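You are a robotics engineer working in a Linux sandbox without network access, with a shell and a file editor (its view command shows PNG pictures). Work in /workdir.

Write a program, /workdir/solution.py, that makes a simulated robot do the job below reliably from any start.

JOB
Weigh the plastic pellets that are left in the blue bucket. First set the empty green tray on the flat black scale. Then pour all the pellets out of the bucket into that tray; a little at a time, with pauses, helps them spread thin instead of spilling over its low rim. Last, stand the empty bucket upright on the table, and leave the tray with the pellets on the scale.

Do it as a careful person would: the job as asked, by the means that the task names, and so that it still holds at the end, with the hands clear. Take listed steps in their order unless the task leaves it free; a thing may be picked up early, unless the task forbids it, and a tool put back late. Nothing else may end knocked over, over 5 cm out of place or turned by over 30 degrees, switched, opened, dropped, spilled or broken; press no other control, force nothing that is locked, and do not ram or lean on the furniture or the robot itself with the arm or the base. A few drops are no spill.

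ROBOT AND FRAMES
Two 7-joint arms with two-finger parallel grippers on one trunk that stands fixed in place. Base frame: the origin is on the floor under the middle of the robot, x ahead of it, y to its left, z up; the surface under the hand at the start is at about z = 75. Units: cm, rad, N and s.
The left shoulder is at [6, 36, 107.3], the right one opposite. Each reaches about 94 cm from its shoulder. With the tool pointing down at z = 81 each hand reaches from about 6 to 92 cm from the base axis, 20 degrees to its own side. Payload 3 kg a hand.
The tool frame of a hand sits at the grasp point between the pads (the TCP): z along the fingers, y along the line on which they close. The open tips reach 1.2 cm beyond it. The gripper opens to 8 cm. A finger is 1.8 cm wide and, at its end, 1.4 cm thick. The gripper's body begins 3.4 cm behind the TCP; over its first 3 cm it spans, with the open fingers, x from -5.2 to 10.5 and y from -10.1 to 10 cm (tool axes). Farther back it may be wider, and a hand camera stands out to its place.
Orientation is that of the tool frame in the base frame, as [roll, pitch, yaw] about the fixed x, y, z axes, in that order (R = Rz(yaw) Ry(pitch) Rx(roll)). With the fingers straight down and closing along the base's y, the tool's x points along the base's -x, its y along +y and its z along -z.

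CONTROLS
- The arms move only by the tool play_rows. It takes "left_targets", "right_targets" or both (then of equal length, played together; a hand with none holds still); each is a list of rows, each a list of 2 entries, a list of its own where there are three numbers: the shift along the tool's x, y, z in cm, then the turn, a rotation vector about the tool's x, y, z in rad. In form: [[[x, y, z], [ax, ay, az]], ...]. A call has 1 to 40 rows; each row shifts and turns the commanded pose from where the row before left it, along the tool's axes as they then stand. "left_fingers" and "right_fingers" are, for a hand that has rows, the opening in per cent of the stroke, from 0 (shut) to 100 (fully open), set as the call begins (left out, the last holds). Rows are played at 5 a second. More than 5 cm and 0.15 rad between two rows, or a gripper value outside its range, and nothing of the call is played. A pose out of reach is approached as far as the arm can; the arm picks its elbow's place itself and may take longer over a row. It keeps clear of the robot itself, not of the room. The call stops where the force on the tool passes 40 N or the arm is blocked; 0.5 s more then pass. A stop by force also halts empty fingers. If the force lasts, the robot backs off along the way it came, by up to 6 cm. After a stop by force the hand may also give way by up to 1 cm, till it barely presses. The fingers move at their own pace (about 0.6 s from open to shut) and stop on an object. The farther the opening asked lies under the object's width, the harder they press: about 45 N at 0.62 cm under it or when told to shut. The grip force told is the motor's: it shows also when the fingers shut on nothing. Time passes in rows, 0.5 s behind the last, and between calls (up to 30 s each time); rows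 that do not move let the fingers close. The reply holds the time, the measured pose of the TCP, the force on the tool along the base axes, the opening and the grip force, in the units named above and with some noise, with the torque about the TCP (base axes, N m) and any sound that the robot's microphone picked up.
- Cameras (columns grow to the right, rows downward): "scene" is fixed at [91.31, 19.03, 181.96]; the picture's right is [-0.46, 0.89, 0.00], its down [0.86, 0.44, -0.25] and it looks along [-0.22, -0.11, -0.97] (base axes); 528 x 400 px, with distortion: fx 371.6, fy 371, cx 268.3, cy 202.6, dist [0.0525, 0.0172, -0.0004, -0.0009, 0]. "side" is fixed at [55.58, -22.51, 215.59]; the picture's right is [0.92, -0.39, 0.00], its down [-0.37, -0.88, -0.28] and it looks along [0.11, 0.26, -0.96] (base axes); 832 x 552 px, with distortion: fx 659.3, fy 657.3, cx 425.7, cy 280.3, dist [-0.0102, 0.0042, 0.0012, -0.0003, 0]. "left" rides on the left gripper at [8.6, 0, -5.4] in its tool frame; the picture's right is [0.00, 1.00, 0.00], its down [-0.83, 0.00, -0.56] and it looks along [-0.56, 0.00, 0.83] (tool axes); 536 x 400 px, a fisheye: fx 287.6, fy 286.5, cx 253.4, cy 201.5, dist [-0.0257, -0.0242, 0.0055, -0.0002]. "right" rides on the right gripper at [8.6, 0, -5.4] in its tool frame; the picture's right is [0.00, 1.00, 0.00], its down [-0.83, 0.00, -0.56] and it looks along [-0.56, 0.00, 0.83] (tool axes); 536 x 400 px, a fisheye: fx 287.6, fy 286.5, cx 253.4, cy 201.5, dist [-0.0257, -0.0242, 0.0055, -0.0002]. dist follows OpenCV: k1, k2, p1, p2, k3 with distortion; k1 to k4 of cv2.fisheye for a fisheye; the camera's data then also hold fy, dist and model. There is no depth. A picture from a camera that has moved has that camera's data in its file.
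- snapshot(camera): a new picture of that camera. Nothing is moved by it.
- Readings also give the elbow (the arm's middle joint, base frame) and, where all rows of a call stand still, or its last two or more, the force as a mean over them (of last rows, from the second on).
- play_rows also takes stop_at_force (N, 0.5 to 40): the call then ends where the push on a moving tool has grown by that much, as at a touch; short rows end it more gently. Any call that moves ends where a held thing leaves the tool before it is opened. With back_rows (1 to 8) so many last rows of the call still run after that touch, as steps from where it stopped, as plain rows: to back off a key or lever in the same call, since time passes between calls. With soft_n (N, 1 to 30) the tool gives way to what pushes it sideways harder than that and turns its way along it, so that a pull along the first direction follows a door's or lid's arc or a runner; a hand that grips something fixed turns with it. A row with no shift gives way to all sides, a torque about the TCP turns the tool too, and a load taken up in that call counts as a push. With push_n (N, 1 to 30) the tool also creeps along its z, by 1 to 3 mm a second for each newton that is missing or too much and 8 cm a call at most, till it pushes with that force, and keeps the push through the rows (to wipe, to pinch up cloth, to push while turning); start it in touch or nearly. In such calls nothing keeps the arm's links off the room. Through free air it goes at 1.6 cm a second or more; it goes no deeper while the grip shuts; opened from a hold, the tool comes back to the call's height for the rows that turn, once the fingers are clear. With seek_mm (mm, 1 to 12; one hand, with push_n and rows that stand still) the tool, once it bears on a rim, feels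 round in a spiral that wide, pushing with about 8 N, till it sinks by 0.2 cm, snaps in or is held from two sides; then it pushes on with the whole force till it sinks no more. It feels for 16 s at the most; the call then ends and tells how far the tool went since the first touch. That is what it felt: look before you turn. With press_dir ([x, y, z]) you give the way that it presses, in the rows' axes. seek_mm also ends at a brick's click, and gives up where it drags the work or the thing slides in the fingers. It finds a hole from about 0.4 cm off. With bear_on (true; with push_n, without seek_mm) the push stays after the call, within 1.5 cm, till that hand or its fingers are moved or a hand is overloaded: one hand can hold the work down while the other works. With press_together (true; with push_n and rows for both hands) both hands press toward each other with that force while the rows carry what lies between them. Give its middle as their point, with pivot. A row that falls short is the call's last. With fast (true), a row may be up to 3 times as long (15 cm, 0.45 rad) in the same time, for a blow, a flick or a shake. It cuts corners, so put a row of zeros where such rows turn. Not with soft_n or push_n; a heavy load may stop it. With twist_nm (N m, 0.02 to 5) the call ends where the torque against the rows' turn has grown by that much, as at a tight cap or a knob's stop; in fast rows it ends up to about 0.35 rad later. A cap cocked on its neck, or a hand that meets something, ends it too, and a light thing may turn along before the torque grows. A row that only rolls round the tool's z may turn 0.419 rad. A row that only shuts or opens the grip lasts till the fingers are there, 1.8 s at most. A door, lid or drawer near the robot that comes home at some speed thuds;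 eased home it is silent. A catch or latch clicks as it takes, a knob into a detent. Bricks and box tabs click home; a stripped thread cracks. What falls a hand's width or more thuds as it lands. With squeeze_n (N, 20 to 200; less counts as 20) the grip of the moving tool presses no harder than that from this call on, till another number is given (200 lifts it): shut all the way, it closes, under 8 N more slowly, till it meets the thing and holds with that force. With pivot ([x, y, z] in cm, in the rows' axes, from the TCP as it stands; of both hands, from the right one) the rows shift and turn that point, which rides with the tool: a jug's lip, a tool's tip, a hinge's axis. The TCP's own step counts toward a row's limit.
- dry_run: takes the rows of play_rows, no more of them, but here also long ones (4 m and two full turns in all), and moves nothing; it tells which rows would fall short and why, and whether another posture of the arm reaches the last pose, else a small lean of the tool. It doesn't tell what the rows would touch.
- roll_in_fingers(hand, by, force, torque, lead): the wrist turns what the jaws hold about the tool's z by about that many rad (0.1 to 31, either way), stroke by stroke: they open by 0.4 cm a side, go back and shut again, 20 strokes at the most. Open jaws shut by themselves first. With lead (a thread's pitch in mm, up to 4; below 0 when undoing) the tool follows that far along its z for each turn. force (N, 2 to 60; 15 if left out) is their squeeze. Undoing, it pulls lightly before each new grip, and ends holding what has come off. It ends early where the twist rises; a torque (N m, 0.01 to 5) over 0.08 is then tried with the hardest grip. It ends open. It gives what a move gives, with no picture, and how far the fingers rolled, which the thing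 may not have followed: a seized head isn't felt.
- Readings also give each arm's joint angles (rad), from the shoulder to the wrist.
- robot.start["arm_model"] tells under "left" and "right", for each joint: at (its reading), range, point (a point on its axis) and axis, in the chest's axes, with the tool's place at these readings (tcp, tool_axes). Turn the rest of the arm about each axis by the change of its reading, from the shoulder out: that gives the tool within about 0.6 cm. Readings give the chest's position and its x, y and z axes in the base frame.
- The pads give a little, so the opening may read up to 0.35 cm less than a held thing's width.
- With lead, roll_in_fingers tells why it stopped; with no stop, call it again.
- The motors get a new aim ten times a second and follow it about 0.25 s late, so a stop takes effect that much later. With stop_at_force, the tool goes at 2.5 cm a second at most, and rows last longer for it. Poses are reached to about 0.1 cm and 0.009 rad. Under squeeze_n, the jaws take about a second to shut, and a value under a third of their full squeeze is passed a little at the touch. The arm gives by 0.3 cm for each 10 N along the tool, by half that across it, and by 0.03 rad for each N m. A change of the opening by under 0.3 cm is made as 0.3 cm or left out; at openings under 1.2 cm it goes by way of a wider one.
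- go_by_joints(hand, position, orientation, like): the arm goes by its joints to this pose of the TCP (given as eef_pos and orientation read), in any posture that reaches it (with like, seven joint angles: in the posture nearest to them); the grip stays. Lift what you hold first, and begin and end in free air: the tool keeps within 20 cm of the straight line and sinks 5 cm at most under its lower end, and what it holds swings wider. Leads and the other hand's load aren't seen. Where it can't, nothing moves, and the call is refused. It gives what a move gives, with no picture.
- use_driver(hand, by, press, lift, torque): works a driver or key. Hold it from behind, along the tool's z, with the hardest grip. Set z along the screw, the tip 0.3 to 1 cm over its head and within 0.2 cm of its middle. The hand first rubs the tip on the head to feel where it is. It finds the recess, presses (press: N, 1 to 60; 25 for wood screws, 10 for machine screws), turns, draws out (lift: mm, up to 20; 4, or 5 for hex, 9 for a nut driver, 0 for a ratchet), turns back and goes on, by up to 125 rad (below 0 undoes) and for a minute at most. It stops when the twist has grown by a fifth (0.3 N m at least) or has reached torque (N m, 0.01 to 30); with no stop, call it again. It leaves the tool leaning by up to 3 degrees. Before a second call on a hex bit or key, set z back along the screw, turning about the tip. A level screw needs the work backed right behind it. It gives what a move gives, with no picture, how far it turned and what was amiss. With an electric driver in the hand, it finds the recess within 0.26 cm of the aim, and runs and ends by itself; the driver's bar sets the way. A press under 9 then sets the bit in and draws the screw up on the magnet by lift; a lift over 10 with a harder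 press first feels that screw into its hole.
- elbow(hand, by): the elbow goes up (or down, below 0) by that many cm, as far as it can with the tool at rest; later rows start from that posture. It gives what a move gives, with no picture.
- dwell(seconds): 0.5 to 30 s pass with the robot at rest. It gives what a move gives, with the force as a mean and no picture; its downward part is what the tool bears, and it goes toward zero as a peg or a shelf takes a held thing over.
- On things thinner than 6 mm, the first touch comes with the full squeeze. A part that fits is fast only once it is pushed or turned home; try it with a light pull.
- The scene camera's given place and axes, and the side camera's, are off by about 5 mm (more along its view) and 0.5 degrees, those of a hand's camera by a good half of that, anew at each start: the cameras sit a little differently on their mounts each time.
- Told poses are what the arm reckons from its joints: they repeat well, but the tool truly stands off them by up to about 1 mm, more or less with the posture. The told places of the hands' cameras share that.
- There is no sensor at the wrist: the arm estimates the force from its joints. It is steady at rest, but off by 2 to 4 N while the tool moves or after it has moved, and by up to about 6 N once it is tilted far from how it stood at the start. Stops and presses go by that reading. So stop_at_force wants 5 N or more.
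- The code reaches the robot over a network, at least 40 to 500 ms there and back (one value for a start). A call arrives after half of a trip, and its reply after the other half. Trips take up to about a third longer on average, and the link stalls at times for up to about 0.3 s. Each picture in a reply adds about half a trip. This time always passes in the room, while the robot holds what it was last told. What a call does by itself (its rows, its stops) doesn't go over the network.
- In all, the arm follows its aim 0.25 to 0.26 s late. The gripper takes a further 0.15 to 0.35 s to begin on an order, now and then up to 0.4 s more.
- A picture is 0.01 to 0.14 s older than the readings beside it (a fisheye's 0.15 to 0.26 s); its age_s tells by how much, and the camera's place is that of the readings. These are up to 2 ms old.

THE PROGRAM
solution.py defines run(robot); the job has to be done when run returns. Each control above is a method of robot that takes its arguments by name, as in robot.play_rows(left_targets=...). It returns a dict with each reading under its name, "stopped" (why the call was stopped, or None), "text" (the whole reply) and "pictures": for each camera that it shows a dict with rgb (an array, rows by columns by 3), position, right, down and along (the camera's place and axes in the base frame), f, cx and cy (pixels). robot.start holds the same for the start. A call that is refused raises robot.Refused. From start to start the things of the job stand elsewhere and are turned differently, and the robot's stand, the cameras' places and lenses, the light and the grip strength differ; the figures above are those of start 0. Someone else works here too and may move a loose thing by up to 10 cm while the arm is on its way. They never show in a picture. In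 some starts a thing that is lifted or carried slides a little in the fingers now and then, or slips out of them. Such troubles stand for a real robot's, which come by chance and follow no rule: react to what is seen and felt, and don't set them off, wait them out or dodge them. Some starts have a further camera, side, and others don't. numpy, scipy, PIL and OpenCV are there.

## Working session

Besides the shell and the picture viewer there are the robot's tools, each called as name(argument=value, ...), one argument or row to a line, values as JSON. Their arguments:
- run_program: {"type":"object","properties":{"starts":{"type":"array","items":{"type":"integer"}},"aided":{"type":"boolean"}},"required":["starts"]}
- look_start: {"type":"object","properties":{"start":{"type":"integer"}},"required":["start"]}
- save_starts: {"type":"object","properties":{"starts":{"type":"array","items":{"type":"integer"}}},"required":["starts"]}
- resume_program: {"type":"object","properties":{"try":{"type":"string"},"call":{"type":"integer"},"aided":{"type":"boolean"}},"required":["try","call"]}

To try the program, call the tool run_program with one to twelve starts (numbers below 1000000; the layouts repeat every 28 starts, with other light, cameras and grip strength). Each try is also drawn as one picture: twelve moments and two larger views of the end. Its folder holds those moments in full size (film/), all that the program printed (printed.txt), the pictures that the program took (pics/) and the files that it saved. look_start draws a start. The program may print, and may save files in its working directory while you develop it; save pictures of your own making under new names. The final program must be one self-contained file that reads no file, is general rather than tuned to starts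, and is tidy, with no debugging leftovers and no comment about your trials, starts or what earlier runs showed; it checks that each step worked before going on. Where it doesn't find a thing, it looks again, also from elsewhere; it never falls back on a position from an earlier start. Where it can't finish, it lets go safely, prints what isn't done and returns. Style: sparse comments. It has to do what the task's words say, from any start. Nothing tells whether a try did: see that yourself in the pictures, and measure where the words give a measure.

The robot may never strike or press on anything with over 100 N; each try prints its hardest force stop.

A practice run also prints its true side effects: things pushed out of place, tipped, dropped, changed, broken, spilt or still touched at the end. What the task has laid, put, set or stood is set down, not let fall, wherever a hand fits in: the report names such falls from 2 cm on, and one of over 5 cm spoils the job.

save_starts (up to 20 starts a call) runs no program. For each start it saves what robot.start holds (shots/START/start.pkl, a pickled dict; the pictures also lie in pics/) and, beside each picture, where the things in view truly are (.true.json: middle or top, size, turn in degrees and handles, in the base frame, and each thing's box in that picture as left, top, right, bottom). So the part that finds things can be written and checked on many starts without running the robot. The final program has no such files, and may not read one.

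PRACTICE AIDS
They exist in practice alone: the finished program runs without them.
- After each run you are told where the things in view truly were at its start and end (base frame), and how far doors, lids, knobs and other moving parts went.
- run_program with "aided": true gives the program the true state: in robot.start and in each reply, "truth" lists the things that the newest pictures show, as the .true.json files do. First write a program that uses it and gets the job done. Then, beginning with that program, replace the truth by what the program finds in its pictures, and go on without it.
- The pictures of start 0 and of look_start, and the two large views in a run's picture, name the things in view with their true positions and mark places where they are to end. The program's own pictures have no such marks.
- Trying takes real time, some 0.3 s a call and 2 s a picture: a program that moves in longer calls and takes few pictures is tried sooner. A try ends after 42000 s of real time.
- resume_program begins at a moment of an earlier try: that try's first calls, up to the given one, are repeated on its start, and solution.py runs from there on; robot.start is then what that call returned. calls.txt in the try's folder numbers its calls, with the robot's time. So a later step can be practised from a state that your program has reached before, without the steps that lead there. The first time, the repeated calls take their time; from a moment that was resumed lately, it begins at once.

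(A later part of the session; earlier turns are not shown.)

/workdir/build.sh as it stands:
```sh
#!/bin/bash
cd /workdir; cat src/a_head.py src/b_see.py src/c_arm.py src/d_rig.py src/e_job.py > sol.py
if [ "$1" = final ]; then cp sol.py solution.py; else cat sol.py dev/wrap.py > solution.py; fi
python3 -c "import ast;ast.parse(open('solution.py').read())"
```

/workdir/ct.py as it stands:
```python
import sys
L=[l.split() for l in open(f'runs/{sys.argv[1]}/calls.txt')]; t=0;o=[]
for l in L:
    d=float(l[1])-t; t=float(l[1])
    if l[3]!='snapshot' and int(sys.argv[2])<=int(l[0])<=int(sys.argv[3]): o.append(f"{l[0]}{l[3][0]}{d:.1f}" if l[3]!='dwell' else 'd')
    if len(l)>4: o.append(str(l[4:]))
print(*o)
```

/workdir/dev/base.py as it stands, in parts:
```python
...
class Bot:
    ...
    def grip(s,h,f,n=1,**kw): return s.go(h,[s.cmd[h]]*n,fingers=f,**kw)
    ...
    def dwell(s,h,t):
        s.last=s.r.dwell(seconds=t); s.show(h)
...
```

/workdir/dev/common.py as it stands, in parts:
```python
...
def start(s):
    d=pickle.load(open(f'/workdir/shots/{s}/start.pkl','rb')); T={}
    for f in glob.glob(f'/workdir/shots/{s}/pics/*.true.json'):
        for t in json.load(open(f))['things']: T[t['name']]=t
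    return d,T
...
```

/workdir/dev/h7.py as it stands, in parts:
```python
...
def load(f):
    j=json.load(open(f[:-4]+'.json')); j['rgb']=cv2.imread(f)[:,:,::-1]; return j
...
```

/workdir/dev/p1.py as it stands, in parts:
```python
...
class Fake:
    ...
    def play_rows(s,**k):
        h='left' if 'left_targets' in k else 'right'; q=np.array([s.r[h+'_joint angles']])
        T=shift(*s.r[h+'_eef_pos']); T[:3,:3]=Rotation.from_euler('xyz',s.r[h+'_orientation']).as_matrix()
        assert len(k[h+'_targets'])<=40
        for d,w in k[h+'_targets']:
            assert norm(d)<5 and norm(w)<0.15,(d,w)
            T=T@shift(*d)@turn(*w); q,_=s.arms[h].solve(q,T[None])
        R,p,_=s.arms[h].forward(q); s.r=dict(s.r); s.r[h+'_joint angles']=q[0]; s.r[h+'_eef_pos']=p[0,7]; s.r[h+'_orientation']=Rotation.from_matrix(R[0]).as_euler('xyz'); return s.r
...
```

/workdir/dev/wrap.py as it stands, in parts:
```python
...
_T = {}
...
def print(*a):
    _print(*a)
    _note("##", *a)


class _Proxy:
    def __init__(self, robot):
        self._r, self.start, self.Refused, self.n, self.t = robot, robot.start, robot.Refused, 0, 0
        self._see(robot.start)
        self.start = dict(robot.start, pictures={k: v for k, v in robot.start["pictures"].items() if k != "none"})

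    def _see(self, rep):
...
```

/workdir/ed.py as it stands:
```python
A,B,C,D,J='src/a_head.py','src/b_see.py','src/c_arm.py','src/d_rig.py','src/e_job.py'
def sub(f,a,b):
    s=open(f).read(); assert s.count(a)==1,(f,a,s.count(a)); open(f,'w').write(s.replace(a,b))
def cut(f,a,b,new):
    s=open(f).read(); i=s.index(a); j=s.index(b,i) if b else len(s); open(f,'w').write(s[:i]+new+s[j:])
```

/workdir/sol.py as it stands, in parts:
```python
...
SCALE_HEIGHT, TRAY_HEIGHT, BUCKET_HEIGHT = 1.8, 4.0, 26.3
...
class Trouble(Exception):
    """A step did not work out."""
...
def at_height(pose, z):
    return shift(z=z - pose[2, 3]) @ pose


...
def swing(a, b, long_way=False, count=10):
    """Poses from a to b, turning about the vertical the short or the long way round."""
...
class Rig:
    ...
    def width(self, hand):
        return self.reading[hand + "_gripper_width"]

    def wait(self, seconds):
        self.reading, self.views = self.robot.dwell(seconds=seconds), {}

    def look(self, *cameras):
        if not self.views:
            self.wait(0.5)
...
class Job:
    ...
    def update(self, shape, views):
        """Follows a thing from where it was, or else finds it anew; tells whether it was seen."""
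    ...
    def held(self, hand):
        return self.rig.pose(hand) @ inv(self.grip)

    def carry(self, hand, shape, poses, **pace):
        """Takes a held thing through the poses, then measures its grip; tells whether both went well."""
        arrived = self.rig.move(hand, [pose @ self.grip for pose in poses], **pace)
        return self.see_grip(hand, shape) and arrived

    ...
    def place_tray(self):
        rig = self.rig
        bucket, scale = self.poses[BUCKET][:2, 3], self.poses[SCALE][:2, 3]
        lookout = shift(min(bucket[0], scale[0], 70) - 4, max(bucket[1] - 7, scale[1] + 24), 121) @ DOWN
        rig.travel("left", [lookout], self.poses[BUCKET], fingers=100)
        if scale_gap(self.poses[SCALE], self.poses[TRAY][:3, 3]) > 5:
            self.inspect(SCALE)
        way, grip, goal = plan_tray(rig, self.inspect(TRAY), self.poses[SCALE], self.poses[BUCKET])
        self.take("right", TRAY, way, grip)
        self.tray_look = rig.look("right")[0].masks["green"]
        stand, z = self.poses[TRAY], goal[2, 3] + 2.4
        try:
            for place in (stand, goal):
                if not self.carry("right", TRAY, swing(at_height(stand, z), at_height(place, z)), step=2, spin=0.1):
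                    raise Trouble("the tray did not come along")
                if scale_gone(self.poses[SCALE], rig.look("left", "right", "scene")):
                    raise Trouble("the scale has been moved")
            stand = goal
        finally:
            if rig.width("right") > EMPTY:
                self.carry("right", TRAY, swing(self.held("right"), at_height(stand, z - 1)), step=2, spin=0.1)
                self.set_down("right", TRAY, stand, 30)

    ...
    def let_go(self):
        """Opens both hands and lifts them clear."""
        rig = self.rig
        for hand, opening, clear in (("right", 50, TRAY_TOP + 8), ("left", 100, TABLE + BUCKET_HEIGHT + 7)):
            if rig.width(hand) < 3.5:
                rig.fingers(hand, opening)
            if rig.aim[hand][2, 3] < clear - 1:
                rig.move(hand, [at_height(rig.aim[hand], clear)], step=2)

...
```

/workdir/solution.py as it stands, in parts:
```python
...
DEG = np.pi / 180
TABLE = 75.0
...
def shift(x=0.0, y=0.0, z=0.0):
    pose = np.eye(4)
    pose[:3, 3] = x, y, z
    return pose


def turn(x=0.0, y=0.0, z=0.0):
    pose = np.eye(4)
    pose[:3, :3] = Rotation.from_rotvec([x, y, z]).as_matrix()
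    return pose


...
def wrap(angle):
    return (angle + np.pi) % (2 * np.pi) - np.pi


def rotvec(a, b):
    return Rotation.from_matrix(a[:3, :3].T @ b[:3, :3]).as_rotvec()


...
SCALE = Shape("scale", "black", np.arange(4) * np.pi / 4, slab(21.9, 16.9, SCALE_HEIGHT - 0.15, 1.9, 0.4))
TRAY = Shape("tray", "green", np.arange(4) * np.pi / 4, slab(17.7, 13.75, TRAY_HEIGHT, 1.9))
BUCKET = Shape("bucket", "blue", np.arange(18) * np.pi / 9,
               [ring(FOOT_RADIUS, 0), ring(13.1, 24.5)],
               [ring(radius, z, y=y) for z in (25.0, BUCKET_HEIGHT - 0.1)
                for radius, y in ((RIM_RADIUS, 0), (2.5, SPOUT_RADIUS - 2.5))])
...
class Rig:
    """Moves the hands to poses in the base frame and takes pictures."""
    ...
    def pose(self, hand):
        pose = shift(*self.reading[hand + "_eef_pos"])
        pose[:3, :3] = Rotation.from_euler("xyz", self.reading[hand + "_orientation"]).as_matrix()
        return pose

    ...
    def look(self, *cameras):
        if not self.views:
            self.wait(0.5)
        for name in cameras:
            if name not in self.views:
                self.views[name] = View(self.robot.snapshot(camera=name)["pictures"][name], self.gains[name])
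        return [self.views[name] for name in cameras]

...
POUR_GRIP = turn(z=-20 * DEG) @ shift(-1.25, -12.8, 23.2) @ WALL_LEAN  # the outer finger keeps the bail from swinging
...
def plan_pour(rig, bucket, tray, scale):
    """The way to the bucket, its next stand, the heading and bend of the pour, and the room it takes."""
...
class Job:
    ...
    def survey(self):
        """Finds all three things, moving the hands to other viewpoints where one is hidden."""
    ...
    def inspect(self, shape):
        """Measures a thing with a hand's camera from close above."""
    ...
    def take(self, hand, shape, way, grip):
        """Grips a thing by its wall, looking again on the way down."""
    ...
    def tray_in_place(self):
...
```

View /workdir/v/a.png

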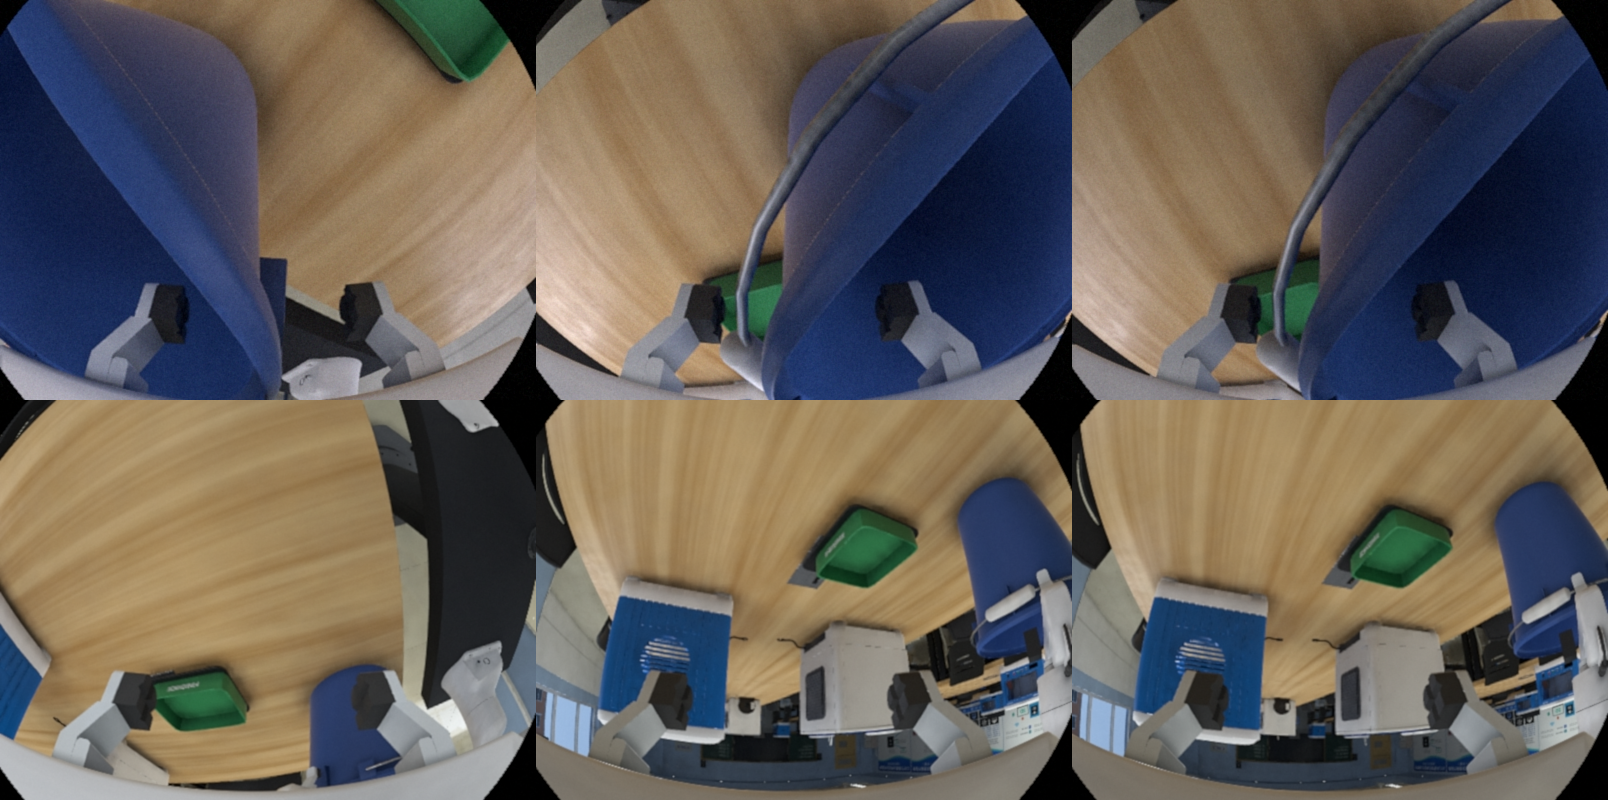

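```bash
cd /workdir && cp solution.py final_v2.py && ./build.sh && cat >> solution.py <<'E'


def _run(robot):
    job = Job(robot)
    rig = job.rig
    job.survey()
    job.tray_in_place()
    plan = plan_pour(rig, job.inspect(BUCKET), job.poses[TRAY], job.poses[SCALE])
    (way, stand, long_way, yaw, pull), room = plan
    old = rig.fingers
    def fingers(hand, opening):
        w = old(hand, opening)
        print(opening, w, rig.reading["left_grip_force"], rig.reading["left_wrist_force"], rig.reading["left_torque"], rig.reading["left_eef_pos"], np.round(rig.aim["left"][:3, 3], 2))
        if opening == 0:
            rig.look("left")
            print("   truth", _T.get("bucket", {}).get("centre"), _T.get("bucket", {}).get("tilt"), _T.get("bucket handle", {}).get("centre"))
        return w
    rig.fingers = fingers
    try:
        job.take("left", BUCKET, way, POUR_GRIP)
    except Trouble as e:
        print(e)
E
sed -n 66,110p runs/038_start1030/calls.txt | tr '\n' ';'
```

```text
66 102.9 s dwell;67 104.8 s play_rows;68 106.1 s dwell;69 106.3 s snapshot;70 106.6 s snapshot;71 107.0 s snapshot;72 107.3 s snapshot;73 110.9 s play_rows;74 112.1 s dwell;75 112.3 s snapshot;76 115.4 s play_rows;77 116.6 s dwell;78 116.9 s snapshot;79 122.3 s play_rows;80 124.4 s play_rows;81 125.6 s dwell;82 125.8 s snapshot;83 130.5 s play_rows;84 131.7 s dwell;85 131.9 s snapshot;86 132.2 s snapshot;87 132.6 s snapshot;88 134.9 s play_rows;89 136.6 s play_rows;90 137.8 s dwell;91 139.4 s play_rows;92 140.6 s dwell;93 142.1 s play_rows;94 143.6 s play_rows;95 144.8 s dwell;96 146.2 s play_rows;97 147.4 s dwell;98 148.9 s play_rows;99 150.5 s play_rows;100 151.7 s dwell;101 153.2 s play_rows;102 154.4 s dwell;103 156.8 s play_rows;104 158.0 s dwell;105 158.2 s snapshot;106 158.5 s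 snapshot;107 158.9 s snapshot;108 159.2 s snapshot;109 162.4 s play_rows;110 163.6 s dwell;
```

resume_program(
  try="038_start1030",
  call=68,
  aided=true,
)

```text
start 1030: the program crashed; ended at 108 s after 2 calls; force stops 0; side effects: none; picture: runs/039_start1030/film.png
truly, at the start (base frame, cm): finished parts tray middle [53.0, -23.0, 77.0], turned 0.0 degrees; pellet scale middle [72.8, 10.3, 75.9], turned 88.0 degrees; bucket middle [39.1, 24.6, 88.2], turned -84.0 degrees; aisle row first table top top [124.0, 7.0, 75.0], turned 0.0 degrees; bucket handle middle [25.9, 23.3, 98.8], turned to 93.0 degrees (shut 93.0, open -93.0)
truly, at the end (base frame, cm): finished parts tray middle [70.9, 10.3, 78.8], turned -2.0 degrees; pellet scale middle [72.8, 10.3, 75.9], turned 88.0 degrees; bucket middle [49.2, 32.6, 88.2], turned 0.0 degrees; aisle row first table top top [124.0, 7.0, 75.0], turned 0.0 degrees; bucket handle middle [49.2, 19.4, 98.8], turned to 93.0 degrees (shut 93.0, open -93.0); pellet scale tare button middle [81.6, 15.5, 76.9], slid to -0.0 (shut 0.0, open 0.2)
truly, parts that move: bucket handle turns from 93 (shut) to -93 (open) degrees: 93 at the start, 93 to 93 on the way, 93 at the end; pellet scale tare button slides from 0 (shut) to 2 (open) mm: -0 at the start, -0 to -0 on the way, -0 at the end
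Traceback (most recent call last):
  File "solution.py", line 1159, in run
    _run(P)
    ~~~~^^^
  File "solution.py", line 1165, in _run
    job.survey()
    ~~~~~~~~~~^^
  File "solution.py", line 757, in survey
    views = rig.look("left", "right", *rig.fixed)
  File "solution.py", line 503, in look
    self.views[name] = View(self.robot.snapshot(camera=name)["pictures"][name], self.gains[name])
                                                                                ~~~~~~~~~~^^^^^^
KeyError: 'left'
```

```bash
cd /workdir && python3 - <<'E'
s=open('dev/wrap.py').read()
a='''        self.start = dict(robot.start, pictures={k: v for k, v in robot.start["pictures"].items() if k != "none"})
'''
b='''        if len(robot.start.get("pictures") or {}) < 3:
            self.start = dict(robot.start, pictures={c: self.snapshot(camera=c)["pictures"][c] for c in ("left", "right", "scene")})
'''
assert a in s
open('dev/wrap.py','w').write(s.replace(a,b))
t=open('solution.py').read()
open('solution.py','w').write(t.replace(a,b))
open('dev/t_grip.py','w').write(t[t.rindex('\n\ndef _run(robot)'):])
E
```

```text
(no output)
```

resume_program(
  try="038_start1030",
  call=68,
  aided=true,
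)

```text
start 1030: the program crashed; ended at 140 s after 27 calls; force stops 0; side effects: none; picture: runs/040_start1030/film.png
truly, at the start (base frame, cm): finished parts tray middle [53.0, -23.0, 77.0], turned 0.0 degrees; pellet scale middle [72.8, 10.3, 75.9], turned 88.0 degrees; bucket middle [39.1, 24.6, 88.2], turned -84.0 degrees; aisle row first table top top [124.0, 7.0, 75.0], turned 0.0 degrees; bucket handle middle [25.9, 23.3, 98.8], turned to 93.0 degrees (shut 93.0, open -93.0)
truly, at the end (base frame, cm): finished parts tray middle [70.9, 10.3, 78.8], turned -2.0 degrees; pellet scale middle [72.8, 10.3, 75.9], turned 88.0 degrees; bucket middle [49.2, 32.6, 88.2], turned 0.0 degrees; aisle row first table top top [124.0, 7.0, 75.0], turned 0.0 degrees; bucket handle middle [49.2, 19.4, 98.8], turned to 93.0 degrees (shut 93.0, open -93.0)
truly, parts that move: bucket handle turns from 93 (shut) to -93 (open) degrees: 93 at the start, 93 to 93 on the way, 93 at the end; pellet scale tare button slides from 0 (shut) to 2 (open) mm: -0 at the start, -0 to -0 on the way, -0 at the end
Traceback (most recent call last):
  File "solution.py", line 1160, in run
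    _run(P)
    ~~~~^^^
  File "solution.py", line 1166, in _run
    job.survey()
    ~~~~~~~~~~^^
  File "solution.py", line 764, in survey
    raise Trouble(f"the {missing[0].name} was not found")
<run_path>.Trouble: the scale was not found
```

```bash
cd /workdir && sed -i 's/^    job.survey()$/    job.poses[SCALE] = shift(72.8, 10.3, TABLE) @ turn(z=-2 * DEG)\n    job.survey()/' dev/t_grip.py && ./build.sh && cat dev/t_grip.py >> solution.py && tail -25 solution.py
```

```text
    hook(G, "pellets_in_tray", lambda r, *a: f"{r:.2f}")
    _run(P)


def _run(robot):
    job = Job(robot)
    rig = job.rig
    job.poses[SCALE] = shift(72.8, 10.3, TABLE) @ turn(z=-2 * DEG)
    job.survey()
    job.tray_in_place()
    plan = plan_pour(rig, job.inspect(BUCKET), job.poses[TRAY], job.poses[SCALE])
    (way, stand, long_way, yaw, pull), room = plan
    old = rig.fingers
    def fingers(hand, opening):
        w = old(hand, opening)
        print(opening, w, rig.reading["left_grip_force"], rig.reading["left_wrist_force"], rig.reading["left_torque"], rig.reading["left_eef_pos"], np.round(rig.aim["left"][:3, 3], 2))
        if opening == 0:
            rig.look("left")
            print("   truth", _T.get("bucket", {}).get("centre"), _T.get("bucket", {}).get("tilt"), _T.get("bucket handle", {}).get("centre"))
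        return w
    rig.fingers = fingers
    try:
        job.take("left", BUCKET, way, POUR_GRIP)
    except Trouble as e:
        print(e)
```

resume_program(
  try="038_start1030",
  call=68,
  aided=true,
)

```text
start 1030: the program ran to its end; ended at 137 s after 22 calls; force stops 0; side effects: bucket is still touched; bucket/bail is still touched; picture: runs/041_start1030/film.png
truly, at the start (base frame, cm): finished parts tray middle [53.0, -23.0, 77.0], turned 0.0 degrees; pellet scale middle [72.8, 10.3, 75.9], turned 88.0 degrees; bucket middle [39.1, 24.6, 88.2], turned -84.0 degrees; aisle row first table top top [124.0, 7.0, 75.0], turned 0.0 degrees; bucket handle middle [25.9, 23.3, 98.8], turned to 93.0 degrees (shut 93.0, open -93.0)
truly, at the end (base frame, cm): finished parts tray middle [70.9, 10.3, 78.8], turned -2.0 degrees; pellet scale middle [72.8, 10.3, 75.9], turned 88.0 degrees; bucket middle [49.3, 33.2, 88.3], turned 1.0 degrees; aisle row first table top top [124.0, 7.0, 75.0], turned 0.0 degrees; bucket handle middle [49.4, 19.9, 99.9], turned to 88.3 degrees (shut 93.0, open -93.0); pellet scale tare button middle [81.6, 15.5, 76.9], slid to -0.0 (shut 0.0, open 0.2)
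truly, parts that move: bucket handle turns from 93 (shut) to -93 (open) degrees: 93 at the start, 88.3 to 93 on the way, 88.3 at the end; pellet scale tare button slides from 0 (shut) to 2 (open) mm: -0 at the start, -0 to -0 on the way, -0 at the end
0 0.4 24.1 [1.1, 0.1, -0.2] [0.09, 0.25, 0.09] [44.31, 21.39, 98.23] [44.3  21.42 98.2 ]
   truth [49.3, 33.2, 88.3] 0 [49.4, 19.9, 99.9]
```

```bash
cd /workdir && cat > dev/t_read.py <<'E'


def _run(robot):
    r = robot.dwell(seconds=0.5)
    print({k: v for k, v in robot._r.start.items() if k.startswith("left_")})
    print({k: v for k, v in r.items() if k.startswith("left_")})
    rig = Rig(robot)
    print(_T.get("bucket"), _T.get("bucket handle"))
    t = _T["bucket"]
    b = shift(*t["centre"][:2], TABLE) @ turn(z=t["yaw"] * DEG)
    g = inv(b) @ rig.pose("left")
    print("grip err in tool axes", np.round((inv(POUR_GRIP) @ g)[:3, 3], 2), np.round(rotvec(POUR_GRIP, g) / DEG, 1))
E
./build.sh && cat dev/t_read.py >> solution.py
```

```text
(no output)
```

resume_program(
  try="038_start1030",
  call=90,
  aided=true,
)

```text
start 1030: the program ran to its end; ended at 140 s after 4 calls; force stops 0; side effects: bucket is still touched; bucket/bail is still touched; picture: runs/042_start1030/film.png
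truly, at the start (base frame, cm): finished parts tray middle [53.0, -23.0, 77.0], turned 0.0 degrees; pellet scale middle [72.8, 10.3, 75.9], turned 88.0 degrees; bucket middle [39.1, 24.6, 88.2], turned -84.0 degrees; aisle row first table top top [124.0, 7.0, 75.0], turned 0.0 degrees; bucket handle middle [25.9, 23.3, 98.8], turned to 93.0 degrees (shut 93.0, open -93.0)
truly, at the end (base frame, cm): finished parts tray middle [70.9, 10.3, 78.8], turned -2.0 degrees; pellet scale middle [72.8, 10.3, 75.9], turned 88.0 degrees; bucket middle [49.7, 33.9, 88.3], turned 0.0 degrees; aisle row first table top top [124.0, 7.0, 75.0], turned 0.0 degrees; bucket handle middle [49.7, 20.7, 98.9], turned to 92.8 degrees (shut 93.0, open -93.0); pellet scale tare button middle [81.6, 15.5, 76.9], slid to -0.0 (shut 0.0, open 0.2)
truly, parts that move: bucket handle turns from 93 (shut) to -93 (open) degrees: 93 at the start, 92.8 to 93 on the way, 92.8 at the end; pellet scale tare button slides from 0 (shut) to 2 (open) mm: -0 at the start, -0 to -0 on the way, -0 at the end
{'left_eef_pos': [44.02, 21.44, 98.71], 'left_orientation': [3.032, -0.016, 2.787], 'left_wrist_force': [0.6, 0.7, 0.3], 'left_mean force': [0.75, 0.52, 0.4], 'left_torque': [0.02, -0.07, 0.01], 'left_gripper_width': 2.02, 'left_grip_force': 24.2, 'left_joint angles': [0.421, -0.293, -0.021, 2.621, -0.155, 0.84, 0.15], 'left_elbow': [4.9, 36.72, 139.9]}
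{'left_eef_pos': [44.02, 21.44, 98.71], 'left_orientation': [3.032, -0.016, 2.787], 'left_wrist_force': [0.6, 0.4, 0.4], 'left_mean force': [0.81, 0.54, 0.41], 'left_torque': [0.07, -0.02, 0.04], 'left_gripper_width': 2.02, 'left_grip_force': 23.9, 'left_joint angles': [0.421, -0.293, -0.021, 2.621, -0.155, 0.84, 0.15], 'left_elbow': [4.9, 36.72, 139.9]}
{'name': 'bucket', 'centre': [49.7, 33.9, 88.3], 'size': [28.0, 27.6, 26.5], 'yaw': 0.0, 'tilt': 0, 'foot_top_z': [75.0, 101.5]} {'name': 'bucket handle', 'centre': [49.7, 20.7, 98.9], 'handles': [[49.7, 19.4, 98.8]], 'moves': 'turns', 'axis': [1.0, 0.0, 0.0], 'pivot': [49.7, 33.9, 99.5], 'now': 92.8, 'shut_open': [93.0, -93.0]}
grip err in tool axes [-0.17 -0.78 -0.61] [0.7 0.9 0.4]
```

resume_program(
  try="038_start1030",
  call=100,
  aided=true,
)

```text
start 1030: the program ran to its end; ended at 154 s after 4 calls; force stops 0; side effects: bucket is still touched; bucket/bail is still touched; picture: runs/043_start1030/film.png
truly, at the start (base frame, cm): finished parts tray middle [53.0, -23.0, 77.0], turned 0.0 degrees; pellet scale middle [72.8, 10.3, 75.9], turned 88.0 degrees; bucket middle [39.1, 24.6, 88.2], turned -84.0 degrees; aisle row first table top top [124.0, 7.0, 75.0], turned 0.0 degrees; bucket handle middle [25.9, 23.3, 98.8], turned to 93.0 degrees (shut 93.0, open -93.0)
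truly, at the end (base frame, cm): finished parts tray middle [70.9, 10.3, 78.8], turned -2.0 degrees; pellet scale middle [72.8, 10.3, 75.9], turned 88.0 degrees; bucket middle [49.7, 34.0, 88.3], turned 0.0 degrees; aisle row first table top top [124.0, 7.0, 75.0], turned 0.0 degrees; bucket handle middle [49.7, 20.7, 98.8], turned to 93.0 degrees (shut 93.0, open -93.0); pellet scale tare button middle [81.6, 15.5, 76.9], slid to -0.0 (shut 0.0, open 0.2)
truly, parts that move: bucket handle turns from 93 (shut) to -93 (open) degrees: 93 at the start, 92.8 to 93 on the way, 93 at the end; pellet scale tare button slides from 0 (shut) to 2 (open) mm: -0 at the start, -0 to -0 on the way, -0 at the end
{'left_eef_pos': [44.02, 21.47, 98.39], 'left_orientation': [3.035, -0.014, 2.791], 'left_wrist_force': [0.5, 0.6, 0.9], 'left_mean force': [0.57, 0.65, 0.88], 'left_torque': [0.11, -0.18, 0.07], 'left_gripper_width': 2.02, 'left_grip_force': 24.2, 'left_joint angles': [0.419, -0.288, -0.021, 2.627, -0.154, 0.827, 0.152], 'left_elbow': [5.1, 36.62, 139.9]}
{'left_eef_pos': [44.02, 21.47, 98.39], 'left_orientation': [3.033, -0.014, 2.791], 'left_wrist_force': [0.0, 0.2, 1.0], 'left_mean force': [0.45, 0.48, 0.9], 'left_torque': [0.12, -0.21, 0.16], 'left_gripper_width': 2.0, 'left_grip_force': 23.5, 'left_joint angles': [0.419, -0.288, -0.021, 2.627, -0.154, 0.827, 0.154], 'left_elbow': [5.1, 36.62, 139.9]}
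{'name': 'bucket', 'centre': [49.7, 34.0, 88.3], 'size': [28.0, 27.6, 26.5], 'yaw': 0.0, 'tilt': 0, 'foot_top_z': [75.0, 101.5]} {'name': 'bucket handle', 'centre': [49.7, 20.7, 98.8], 'handles': [[49.7, 19.4, 98.7]], 'moves': 'turns', 'axis': [1.0, 0.0, 0.0], 'pivot': [49.7, 34.0, 99.5], 'now': 93.0, 'shut_open': [93.0, -93.0]}
grip err in tool axes [-0.2  -0.89 -0.3 ] [0.9 0.8 0.2]
```

```bash
cd /workdir && python3 - <<'E'
import json,glob,os,numpy as np
for s in (1031,1036,1040,1033):
    o=[]
    for f in sorted(glob.glob(f'runs/038_start{s}/pics/*_right.json')):
        j=json.load(open(f))
        if j['position'][2]<93: o.append(f"{os.path.basename(f)[:3]}:{j['position'][2]:.2f}")
    print(s,*o[:26])
E
```

```text
1031 012:91.42 032:91.38 036:82.81 044:82.38 047:86.55 053:86.60 075:91.41 079:82.77 087:82.50 090:86.58 096:86.60 101:85.58
1036 012:91.27 016:82.70 024:82.31 027:86.48 033:86.50 055:91.20 059:82.62 067:82.23 070:86.41 077:86.44 082:85.45
1040 012:91.42 032:91.34 036:82.78 044:82.35 047:86.53 052:88.77 073:91.40 077:82.79 085:82.40 088:86.57 093:88.74 114:91.40 118:82.79 125:82.41 129:86.54 134:86.49 139:85.54
1033 012:91.44 016:82.82 024:82.40 027:86.60 034:86.59 039:85.61
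```

```bash
cd /workdir && python3 - <<'E'
import cv2,numpy as np
rows=[]
for s,n in ((1040,(44,47,52)),(1040,(85,88,93)),(1040,(125,129,134)),(1031,(44,47,53)),(1036,(24,27,33))):
    rows.append(np.vstack([cv2.resize(cv2.imread(f'runs/038_start{s}/pics/{k:03d}_right.png'),None,fx=.6,fy=.6,interpolation=cv2.INTER_AREA) for k in n]))
cv2.imwrite('v/a.png',np.hstack(rows))
E
python3 ct.py 038_start1040 10 125; python3 ct.py 038_start1036 10 70
```

```text
11p3.5 12p2.0 d 18p2.1 19p3.4 d 22p2.7 d 25p2.2 d 28p4.3 d 33p2.1 34p1.6 d d 38p1.7 d 43p2.0 d 46p1.2 d 48p1.6 d 54p2.1 55p3.0 d 58p2.4 d 61p2.2 d 64p4.2 d 69p2.1 70p1.4 d d 74p1.7 d 79p1.7 d 82p1.7 d 84p1.6 d 90p2.1 91p2.4 d 94p2.3 d 97p2.2 d 100p4.3 d 105p2.1 106p1.4 d d 110p1.7 d 115p4.2 d 120p1.2 d 123p2.5 124p1.2 d
11p4.5 d 16p2.3 17p1.6 d d 21p1.9 d 26p2.6 d 29p1.5 d 31p1.9 d 37p2.3 38p2.9 d 41p2.4 d 44p2.1 d 47p4.4 d 52p2.4 53p2.0 d d 57p1.9 d 62p3.8 d 67p1.5 d 70p2.5
```

View /workdir/v/a.png

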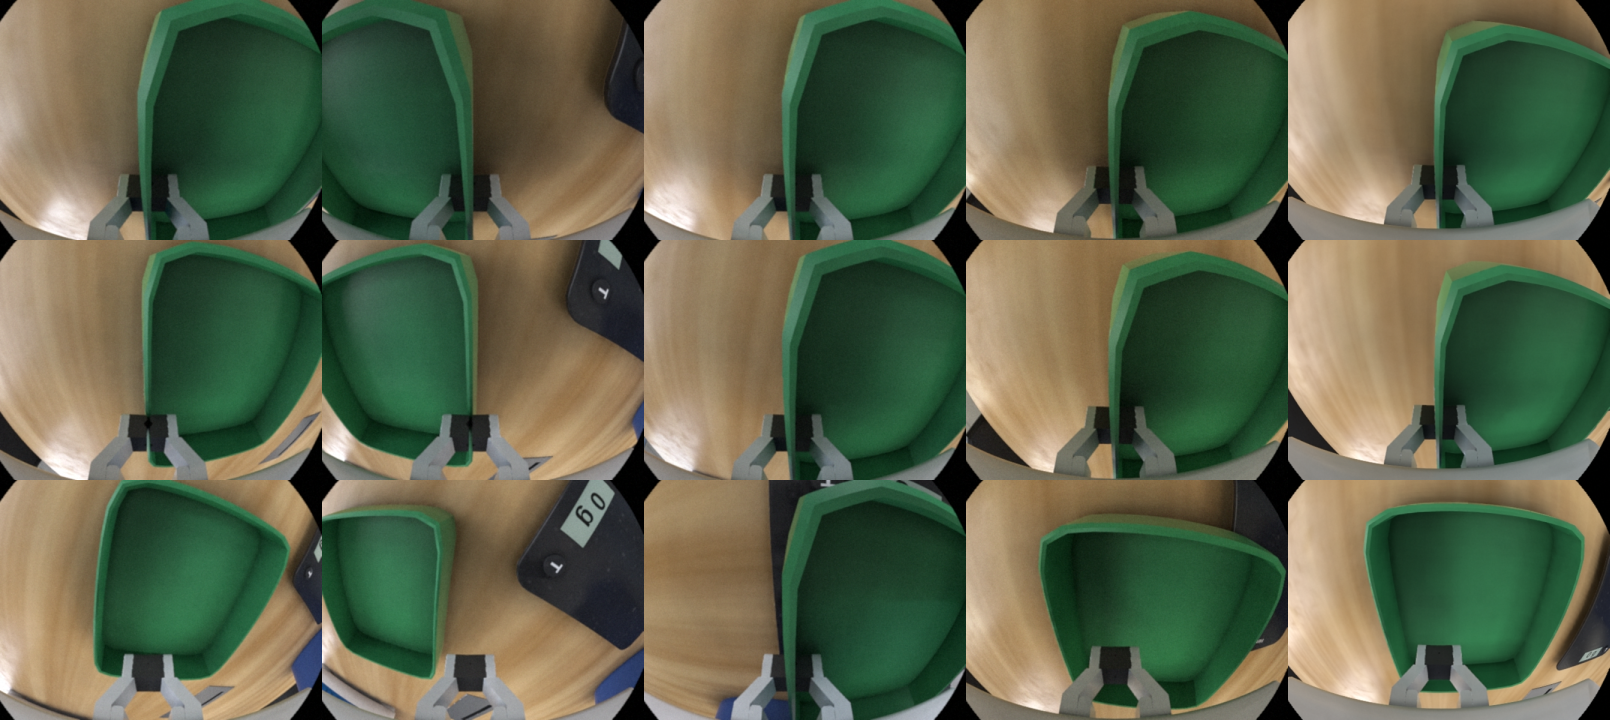

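```bash
cd /workdir && python3 - <<'E'
from ed import *
sub(D,'''    def wait(self, seconds):
        self.reading, self.views = self.robot.dwell(seconds=seconds), {}
''','''    def wait(self, seconds):
        """Rests; a hand with no load then stands at its true aim, which a force stop may have shifted."""
        self.reading, self.views = self.robot.dwell(seconds=seconds), {}
        self.aim.update({hand: self.pose(hand) for hand in self.arms if self.is_open(hand)})
''')
sub(D,'''    def wait(self, seconds):''','''    def is_open(self, hand):
        return self.width(hand) > 3.5

    def wait(self, seconds):''')
sub(J,'''            if rig.width(hand) < 3.5:
''','''            if not rig.is_open(hand):
''')
sub(J,'''            for place in (stand, goal):
                if not self.carry''','''            for place in (stand, goal):
                if self.grip[2, 3] > TRAY_HEIGHT - 0.5:
                    raise Trouble("the tray has slid down to its rim")
                if not self.carry''')
sub(J,'''                self.carry("right", TRAY, swing(self.held("right"), at_height(stand, z - 1)), step=2, spin=0.1)
                self.set_down''','''                if norm(self.held("right")[:2, 3] - stand[:2, 3]) > 2:
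                    self.carry("right", TRAY, swing(self.held("right"), at_height(stand, z - 1)), step=2, spin=0.1)
                self.set_down''')
E
./build.sh && awk 'length>120' sol.py; cat sm.py
```

```text
import sys,re,glob,numpy as np
for run in sorted(glob.glob(f'runs/{sys.argv[1]}*')):
    L=open(run+'/notes.txt').read().split('\n'); o=[run[5:]]
    num=lambda s:[float(x) for x in re.findall(r'-?\d+\.?\d*',s)]
    E=[num(l.split('ERR')[1]) for l in L if 'see_grip: bucket' in l and 'ERR' in l]
    o+=['take',[re.search(r' w (\S+) g (\S+)',l).groups() for l in L if 'take: bucket' in l]]
    o+=['mm',max([num(l.split('mismatch')[1])[0] for l in L if 'mismatch' in l]+[0])]
    P=np.array([e[:13] for e in E if e[4]>90])
    if len(P): o+=['err',np.abs(P[:,:4]).max(0),'tilt',P[:,4].max(),'cov',min(e[5] for e in E),'w',P[:,6].max(),'z',P[:,9].max(),'sag',P[:,10].max(),P[:,11].min()]
    o+=['P',[l.split()[-1] for l in L if 'pellets_in' in l],[l for l in L if l.startswith('[')][-1].split(']')[0]+']']
    print(re.sub(r"[' ]+",' ',' '.join(map(str,o))))
```

run_program(
  starts=[1030,1040,1031,1035],
  aided=true,
)

```text
start 1030: the program ran to its end; ended at 331 s after 257 calls; force stops 1, the hardest at 40 N; side effects: none; picture: runs/044_start1030/film.png
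truly, at the start (base frame, cm): finished parts tray middle [53.0, -23.0, 77.0], turned 0.0 degrees; pellet scale middle [72.8, 10.3, 75.9], turned 88.0 degrees; bucket middle [39.1, 24.6, 88.2], turned -84.0 degrees; aisle row first table top top [124.0, 7.0, 75.0], turned 0.0 degrees; bucket handle middle [25.9, 23.3, 98.8], turned to 93.0 degrees (shut 93.0, open -93.0)
truly, at the end (base frame, cm): finished parts tray middle [71.0, 10.2, 78.8], turned -2.0 degrees; pellet scale middle [72.8, 10.3, 75.9], turned 88.0 degrees; bucket middle [48.5, 30.6, 88.2], turned 0.0 degrees; aisle row first table top top [124.0, 7.0, 75.0], turned 0.0 degrees; bucket handle middle [48.6, 17.3, 98.8], turned to 93.0 degrees (shut 93.0, open -93.0); pellet scale tare button middle [81.6, 15.5, 76.9], slid to -0.0 (shut 0.0, open 0.2)
truly, parts that move: bucket handle turns from 93 (shut) to -93 (open) degrees: 93 at the start, 87.1 to 93 on the way, 93 at the end; pellet scale tare button slides from 0 (shut) to 2 (open) mm: -0 at the start, -0 to -0 on the way, -0 at the end
Starting over: the tray slipped out of the fingers
  !![109] stopped in row 1 (left hand): the force on the tool passed its limit at 40 N (the readings are from after the 
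Done.

start 1040: the program ran to its end; ended at 211 s after 198 calls; force stops 0; side effects: none; picture: runs/044_start1040/film.png
truly, at the start (base frame, cm): finished parts tray middle [73.0, -28.0, 77.0], turned 0.0 degrees; pellet scale middle [62.0, 1.3, 75.9], turned -1.0 degrees; bucket middle [75.0, 30.0, 88.2], turned 0.0 degrees; aisle row first table top top [144.0, 2.0, 75.0], turned 0.0 degrees; bucket handle middle [75.0, 16.7, 98.8], turned to 93.0 degrees (shut 93.0, open -93.0); pellet scale tare button middle [67.4, -7.4, 76.9], slid to -0.0 (shut 0.0, open 0.2)
truly, at the end (base frame, cm): finished parts tray middle [62.5, 2.3, 78.8], turned 89.0 degrees; pellet scale middle [62.0, 1.3, 75.9], turned -1.0 degrees; bucket middle [75.6, 29.9, 88.2], turned -1.0 degrees; aisle row first table top top [144.0, 2.0, 75.0], turned 0.0 degrees; pellet scale tare button middle [67.4, -7.4, 76.9], slid to -0.0 (shut 0.0, open 0.2); bucket handle middle [75.4, 16.6, 98.8], turned to 93.0 degrees (shut 93.0, open -93.0)
truly, parts that move: bucket handle turns from 93 (shut) to -93 (open) degrees: 93 at the start, 87.5 to 93 on the way, 93 at the end; pellet scale tare button slides from 0 (shut) to 2 (open) mm: -0 at the start, -0 to -0 on the way, -0 at the end
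Done.

start 1031: the program ran to its end; ended at 256 s after 198 calls; force stops 0; side effects: none; picture: runs/044_start1031/film.png
truly, at the start (base frame, cm): finished parts tray middle [63.0, -23.0, 77.0], turned 0.0 degrees; pellet scale middle [45.9, -2.8, 75.9], turned -87.0 degrees; bucket middle [50.3, 28.0, 88.2], turned 7.0 degrees; aisle row first table top top [134.0, 7.0, 75.0], turned 0.0 degrees; bucket handle middle [52.0, 14.8, 98.8], turned to 93.0 degrees (shut 93.0, open -93.0); pellet scale tare button middle [37.6, -8.7, 76.9], slid to -0.0 (shut 0.0, open 0.2)
truly, at the end (base frame, cm): finished parts tray middle [47.6, -3.0, 78.8], turned 3.0 degrees; pellet scale middle [45.9, -2.8, 75.9], turned -87.0 degrees; bucket middle [49.7, 27.9, 88.2], turned 0.0 degrees; aisle row first table top top [134.0, 7.0, 75.0], turned 0.0 degrees; bucket handle middle [49.7, 14.6, 98.8], turned to 93.0 degrees (shut 93.0, open -93.0); pellet scale tare button middle [37.6, -8.7, 76.9], slid to -0.0 (shut 0.0, open 0.2)
truly, parts that move: bucket handle turns from 93 (shut) to -93 (open) degrees: 93 at the start, 87.2 to 93 on the way, 93 at the end; pellet scale tare button slides from 0 (shut) to 2 (open) mm: -0 at the start, -0 to -0 on the way, -0 at the end
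Done.

start 1035: the program ran to its end; ended at 293 s after 215 calls; force stops 0; side effects: none; picture: runs/044_start1035/film.png
truly, at the start (base frame, cm): finished parts tray middle [63.0, -28.0, 77.0], turned 0.0 degrees; pellet scale middle [53.8, 1.0, 75.9], turned -81.0 degrees; bucket middle [65.0, 30.0, 88.2], turned 0.0 degrees; aisle row first table top top [134.0, 2.0, 75.0], turned 0.0 degrees; bucket handle middle [65.0, 16.7, 98.8], turned to 93.0 degrees (shut 93.0, open -93.0); pellet scale tare button middle [46.2, -5.8, 76.9], slid to -0.0 (shut 0.0, open 0.2)
truly, at the end (base frame, cm): finished parts tray middle [55.5, 1.1, 78.8], turned 9.0 degrees; pellet scale middle [53.8, 1.0, 75.9], turned -81.0 degrees; bucket middle [63.9, 30.0, 88.2], turned 1.0 degrees; aisle row first table top top [134.0, 2.0, 75.0], turned 0.0 degrees; pellet scale tare button middle [46.2, -5.8, 76.9], slid to -0.0 (shut 0.0, open 0.2); bucket handle middle [64.1, 16.7, 98.8], turned to 93.0 degrees (shut 93.0, open -93.0)
truly, parts that move: bucket handle turns from 93 (shut) to -93 (open) degrees: 93 at the start, 87.1 to 93 on the way, 93 at the end; pellet scale tare button slides from 0 (shut) to 2 (open) mm: -0 at the start, -0 to -0 on the way, -0 at the end
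Starting over: the fingers met something at the tray
Done.
```

```bash
cd /workdir && python3 sm.py 044; grep -v snapshot runs/044_start1030/log.txt | awk '$1>=80 && $1<=125' | grep play_rows | cut -c1-200 | sed 's/play_rows//; s/left_//g'; grep -E '^\[(8|9|10|11)[0-9]' runs/044_start1030/notes.txt | grep -v '^\[[0-9] ' | tail -16 | cut -c1-200
```

```text
044_start1030 take [( 0.4 , 24.2 ), ( 0.4 , 23.8 )] mm 0.0 err [1. 0.4 0.4 2. ] tilt 138.0 cov 0.54 w 0.52 z 23.7 sag 5.0 -2.0 P [ 0 , 0 , 0.55 ] [257 331s]
044_start1031 take [( 0.39 , 31.0 )] mm 0.0 err [0.3 0.5 0.3 1. ] tilt 138.0 cov 0.75 w 0.48 z 23.9 sag 4.0 -3.0 P [ 0 , 0 , 0.58 ] [198 255s]
044_start1035 take [( 0.4 , 41.2 )] mm 0.0 err [0.5 0.5 0.3 1. ] tilt 137.0 cov 0.71 w 0.42 z 24.0 sag 2.0 -4.0 P [ 0 , 0 , 0.62 ] [215 293s]
044_start1040 take [( 0.38 , 38.6 )] mm 0.0 err [0.3 0.6 0.8 1. ] tilt 137.0 cov 0.71 w 0.41 z 23.9 sag 2.0 -1.0 P [ 0 , 0 , 0.64 ] [198 211s]
81  {'targets': 6} 116.5 [46.64, 13.69, 98.23] [0.0, 0.2, 0.8] [-0.01, -0.02, 0.25] 5.99 0.1 [0.654, -0.077, -0.136, 2.384, -0.079, 0.941, -1.96]
82  {'targets': 1, 'fingers': 0} 118.2 [46.6, 13.7, 98.22] [0.1, -0.2, 1.7] [-0.14, 0.2, -0.03] 0.4 23.8 [0.654, -0.079, -0.136, 2.386, -0.079, 0.941, -1.958]
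84  {'targets': 7} 121.8 [46.59, 13.68, 101.18] [0.7, 0.1, -4.3] [-0.62, -0.33, -0.02] 0.4 23.9 [0.653, -0.119, -0.129, 2.346, -0.084, 1.03, -1.955]
88  {'targets': 21} 128.7 [59.06, 36.55, 101.3] [0.5, 0.1, -4.6] [0.22, -0.59, -0.12] 0.41 24.4 [0.351, 0.084, -0.382, 2.101, 0.087, 1.087, -1.129]
92  {'targets': 18, 'stop_at_force': 8} 134.3 [59.5, 36.61, 98.27] [0.6, 0.3, -2.7] [0.12, -0.43, 0.09] 0.41 23.6 [0.337, 0.143, -0.375, 2.112, 0.131, 1.031, -1.157]
93  {'targets': 1, 'fingers': 90} 136.3 [59.43, 36.45, 98.25] [1.1, 0.7, -0.8] [-0.08, 0.09, 0.09] 7.18 0.1 [0.342, 0.14, -0.374, 2.117, 0.117, 1.028, -1.141]
95  {'targets': 6} 139.4 [59.46, 36.55, 107.68] [-0.1, 0.9, -0.9] [-0.26, -0.1, -0.04] 7.18 0.0 [0.337, 0.033, -0.368, 1.99, 0.063, 1.25, -1.098]
96  {'targets': 11, 'fingers': 100} 142.4 [44.99, 30.27, 122.12] [0.4, 1.2, 0.6] [-0.21, -0.05, 0.03] 7.99 0.1 [0.257, -0.522, -0.086, 2.199, -0.04, 1.461, 0.187]
99  {'right_targets': 10, 'right_fingers': 100} 148.1 [44.11, -15.2, 111.41] [-2.1, -1.6, -0.5] [0.2, -0.04, 0.13] 7.97 0.0 [0.218, -0.634, 0.304, 2.707, 0.195, 0.564, 0.021]
100  {'targets': 7, 'fingers': 75} 150.2 [42.25, 18.06, 107.63] [-0.3, 1.1, 1.1] [-0.17, 0.05, 0.22] 5.99 0.1 [0.417, -0.428, 0.084, 2.492, -0.098, 1.1, 0.201]
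103  {'targets': 12, 'stop_at_force': 7} 156.2 [43.06, 19.01, 98.61] [0.6, 0.1, 0.1] [-0.18, 0.01, 0.27] 5.99 0.1 [0.389, -0.293, 0.079, 2.627, -0.136, 0.824, 0.213]
108  {'targets': 7} 161.4 [43.09, 19.09, 98.28] [1.8, -1.2, 2.2] [-0.01, 0.12, 0.16] 5.99 0.1 [0.387, -0.29, 0.079, 2.634, -0.138, 0.808, 0.211]
109  {'targets': 1, 'fingers': 0} 162.4 [43.07, 19.16, 98.22] [0.7, -0.6, 0.0] [0.05, 0.01, 0.14] 4.28 2.8 [0.387, -0.288, 0.077, 2.632, -0.136, 0.812, 0.208]
110  {'targets': 1, 'fingers': 0} 164.7 [43.12, 19.05, 98.32] [1.1, 0.3, -1.1] [-0.13, 0.12, 0.08] 0.4 23.9 [0.389, -0.288, 0.077, 2.628, -0.133, 0.815, 0.208]
112  {'targets': 7} 168.1 [43.12, 18.93, 101.39] [0.7, 1.3, -5.3] [-0.65, 0.34, -0.07] 0.4 24.2 [0.393, -0.339, 0.077, 2.587, -0.117, 0.913, 0.195]
116  {'targets': 3} 171.3 [42.63, 19.09, 101.41] [1.7, 0.8, -5.0] [-0.51, 0.35, 0.04] 0.4 24.0 [0.394, -0.361, 0.08, 2.611, -0.126, 0.899, 0.197]
120  {'targets': 10} 176.1 [44.57, 16.18, 112.55] [0.5, 0.2, -5.1] [-0.62, 0.26, -0.03] 0.41 24.3 [0.424, -0.417, 0.051, 2.372, 0.005, 1.133, 0.12]
124  {'targets': 10} 180.9 [50.27, 10.18, 117.16] [0.0, 0.2, -2.9] [-0.39, 0.17, 0.0] 0.4 23.9 [0.494, -0.281, -0.056, 2.19, 0.356, 1.037, -0.044]
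[80 114s] mismatch: 0.000
[83 120s] take: bucket [39.3 24.2 88.2] yaw -85 tilt 0.0 ERR [-0.1 -0.2  0. ] -0 tilt 0 w 0.4 g 24.2 bail [-11.2 -19.4   1.7]
[87 123s] see_grip: bucket [39.3 23.9 91. ] yaw -85 tilt 1.2 ERR [-0.2 -0.4 -0.1] 0 tilt 1 cov 0.88 w 0.4 grip [11.1  6.4 23.2] [14.  1. 40.] bail [-11.2 -19.5   1.9]
[91 130s] see_grip: bucket [48.1 30.2 90.9] yaw -0 tilt 0.9 ERR [ 0.2 -0.4 -0.2] -0 tilt 1 cov 0.54 w 0.41 grip [11.1  6.4 23.4] [14.  1. 40.] bail [-11.2 -19.3   2.3]
[98 144s] update: bucket [48.2 30.8 88.2] yaw 0 tilt 0.0 ERR [0.1 0.4 0. ] 0 tilt 0 cov 1.0
[98 144s] plan_pour: (array([48.2, 30.8]), False, 0, 0)
[102 151s] confirm: bucket [48.6 30.7 88.2] yaw 0 tilt 0.0 ERR [0.5 0.3 0. ] 0 tilt 0 cov 0.54
[107 158s] mismatch: 0.000
[111 166s] take: bucket [48.6 30.7 88.2] yaw 0 tilt 0.0 ERR [ 0.3 -0.1 -0.1] 0 tilt 0 w 0.4 g 23.8 bail [-5.5  0.5 -1.6]
[115 169s] see_grip: bucket [48.5 30.5 91.3] yaw 0 tilt 0.7 ERR [ 0.3 -0.1  0. ] 0 tilt 1 cov 0.92 w 0.4 grip [ -5.6 -11.6  23.2] [-0. -1. -0.] bail [-5.5  0.5 -1.6]
[119 173s] see_grip: bucket [48.3 30.7 91.4] yaw -0 tilt 0.3 ERR [ 0.4 -0.   0.1] -0 tilt 1 cov 0.92 w 0.41 grip [ -5.6 -11.6  23.2] [-0. -1. -0.] bail [-5.5  0.6 -1.5]
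[119 173s] update: tray [70.6  9.4 78.8] yaw -3 tilt 0.0 ERR [-0.4 -0.8  0. ] -1 tilt 0 cov 1.0
```

```bash
cd /workdir && sed -n 106,111p runs/044_start1030/calls.txt && cat > solution.py <<'E'
def run(robot):
    z = [[[0, 0, 0], [0, 0, 0]]]
    for k in range(1):
        r = robot.play_rows(left_targets=z, left_fingers=0)
        print(r["time"], r["stopped"], r["left_gripper_width"], r["left_grip_force"], r["left_wrist_force"])
E
```

```text
106 158.0 s snapshot
107 158.3 s snapshot
108 161.4 s play_rows
109 162.4 s play_rows
110 164.7 s play_rows
111 165.9 s dwell
```

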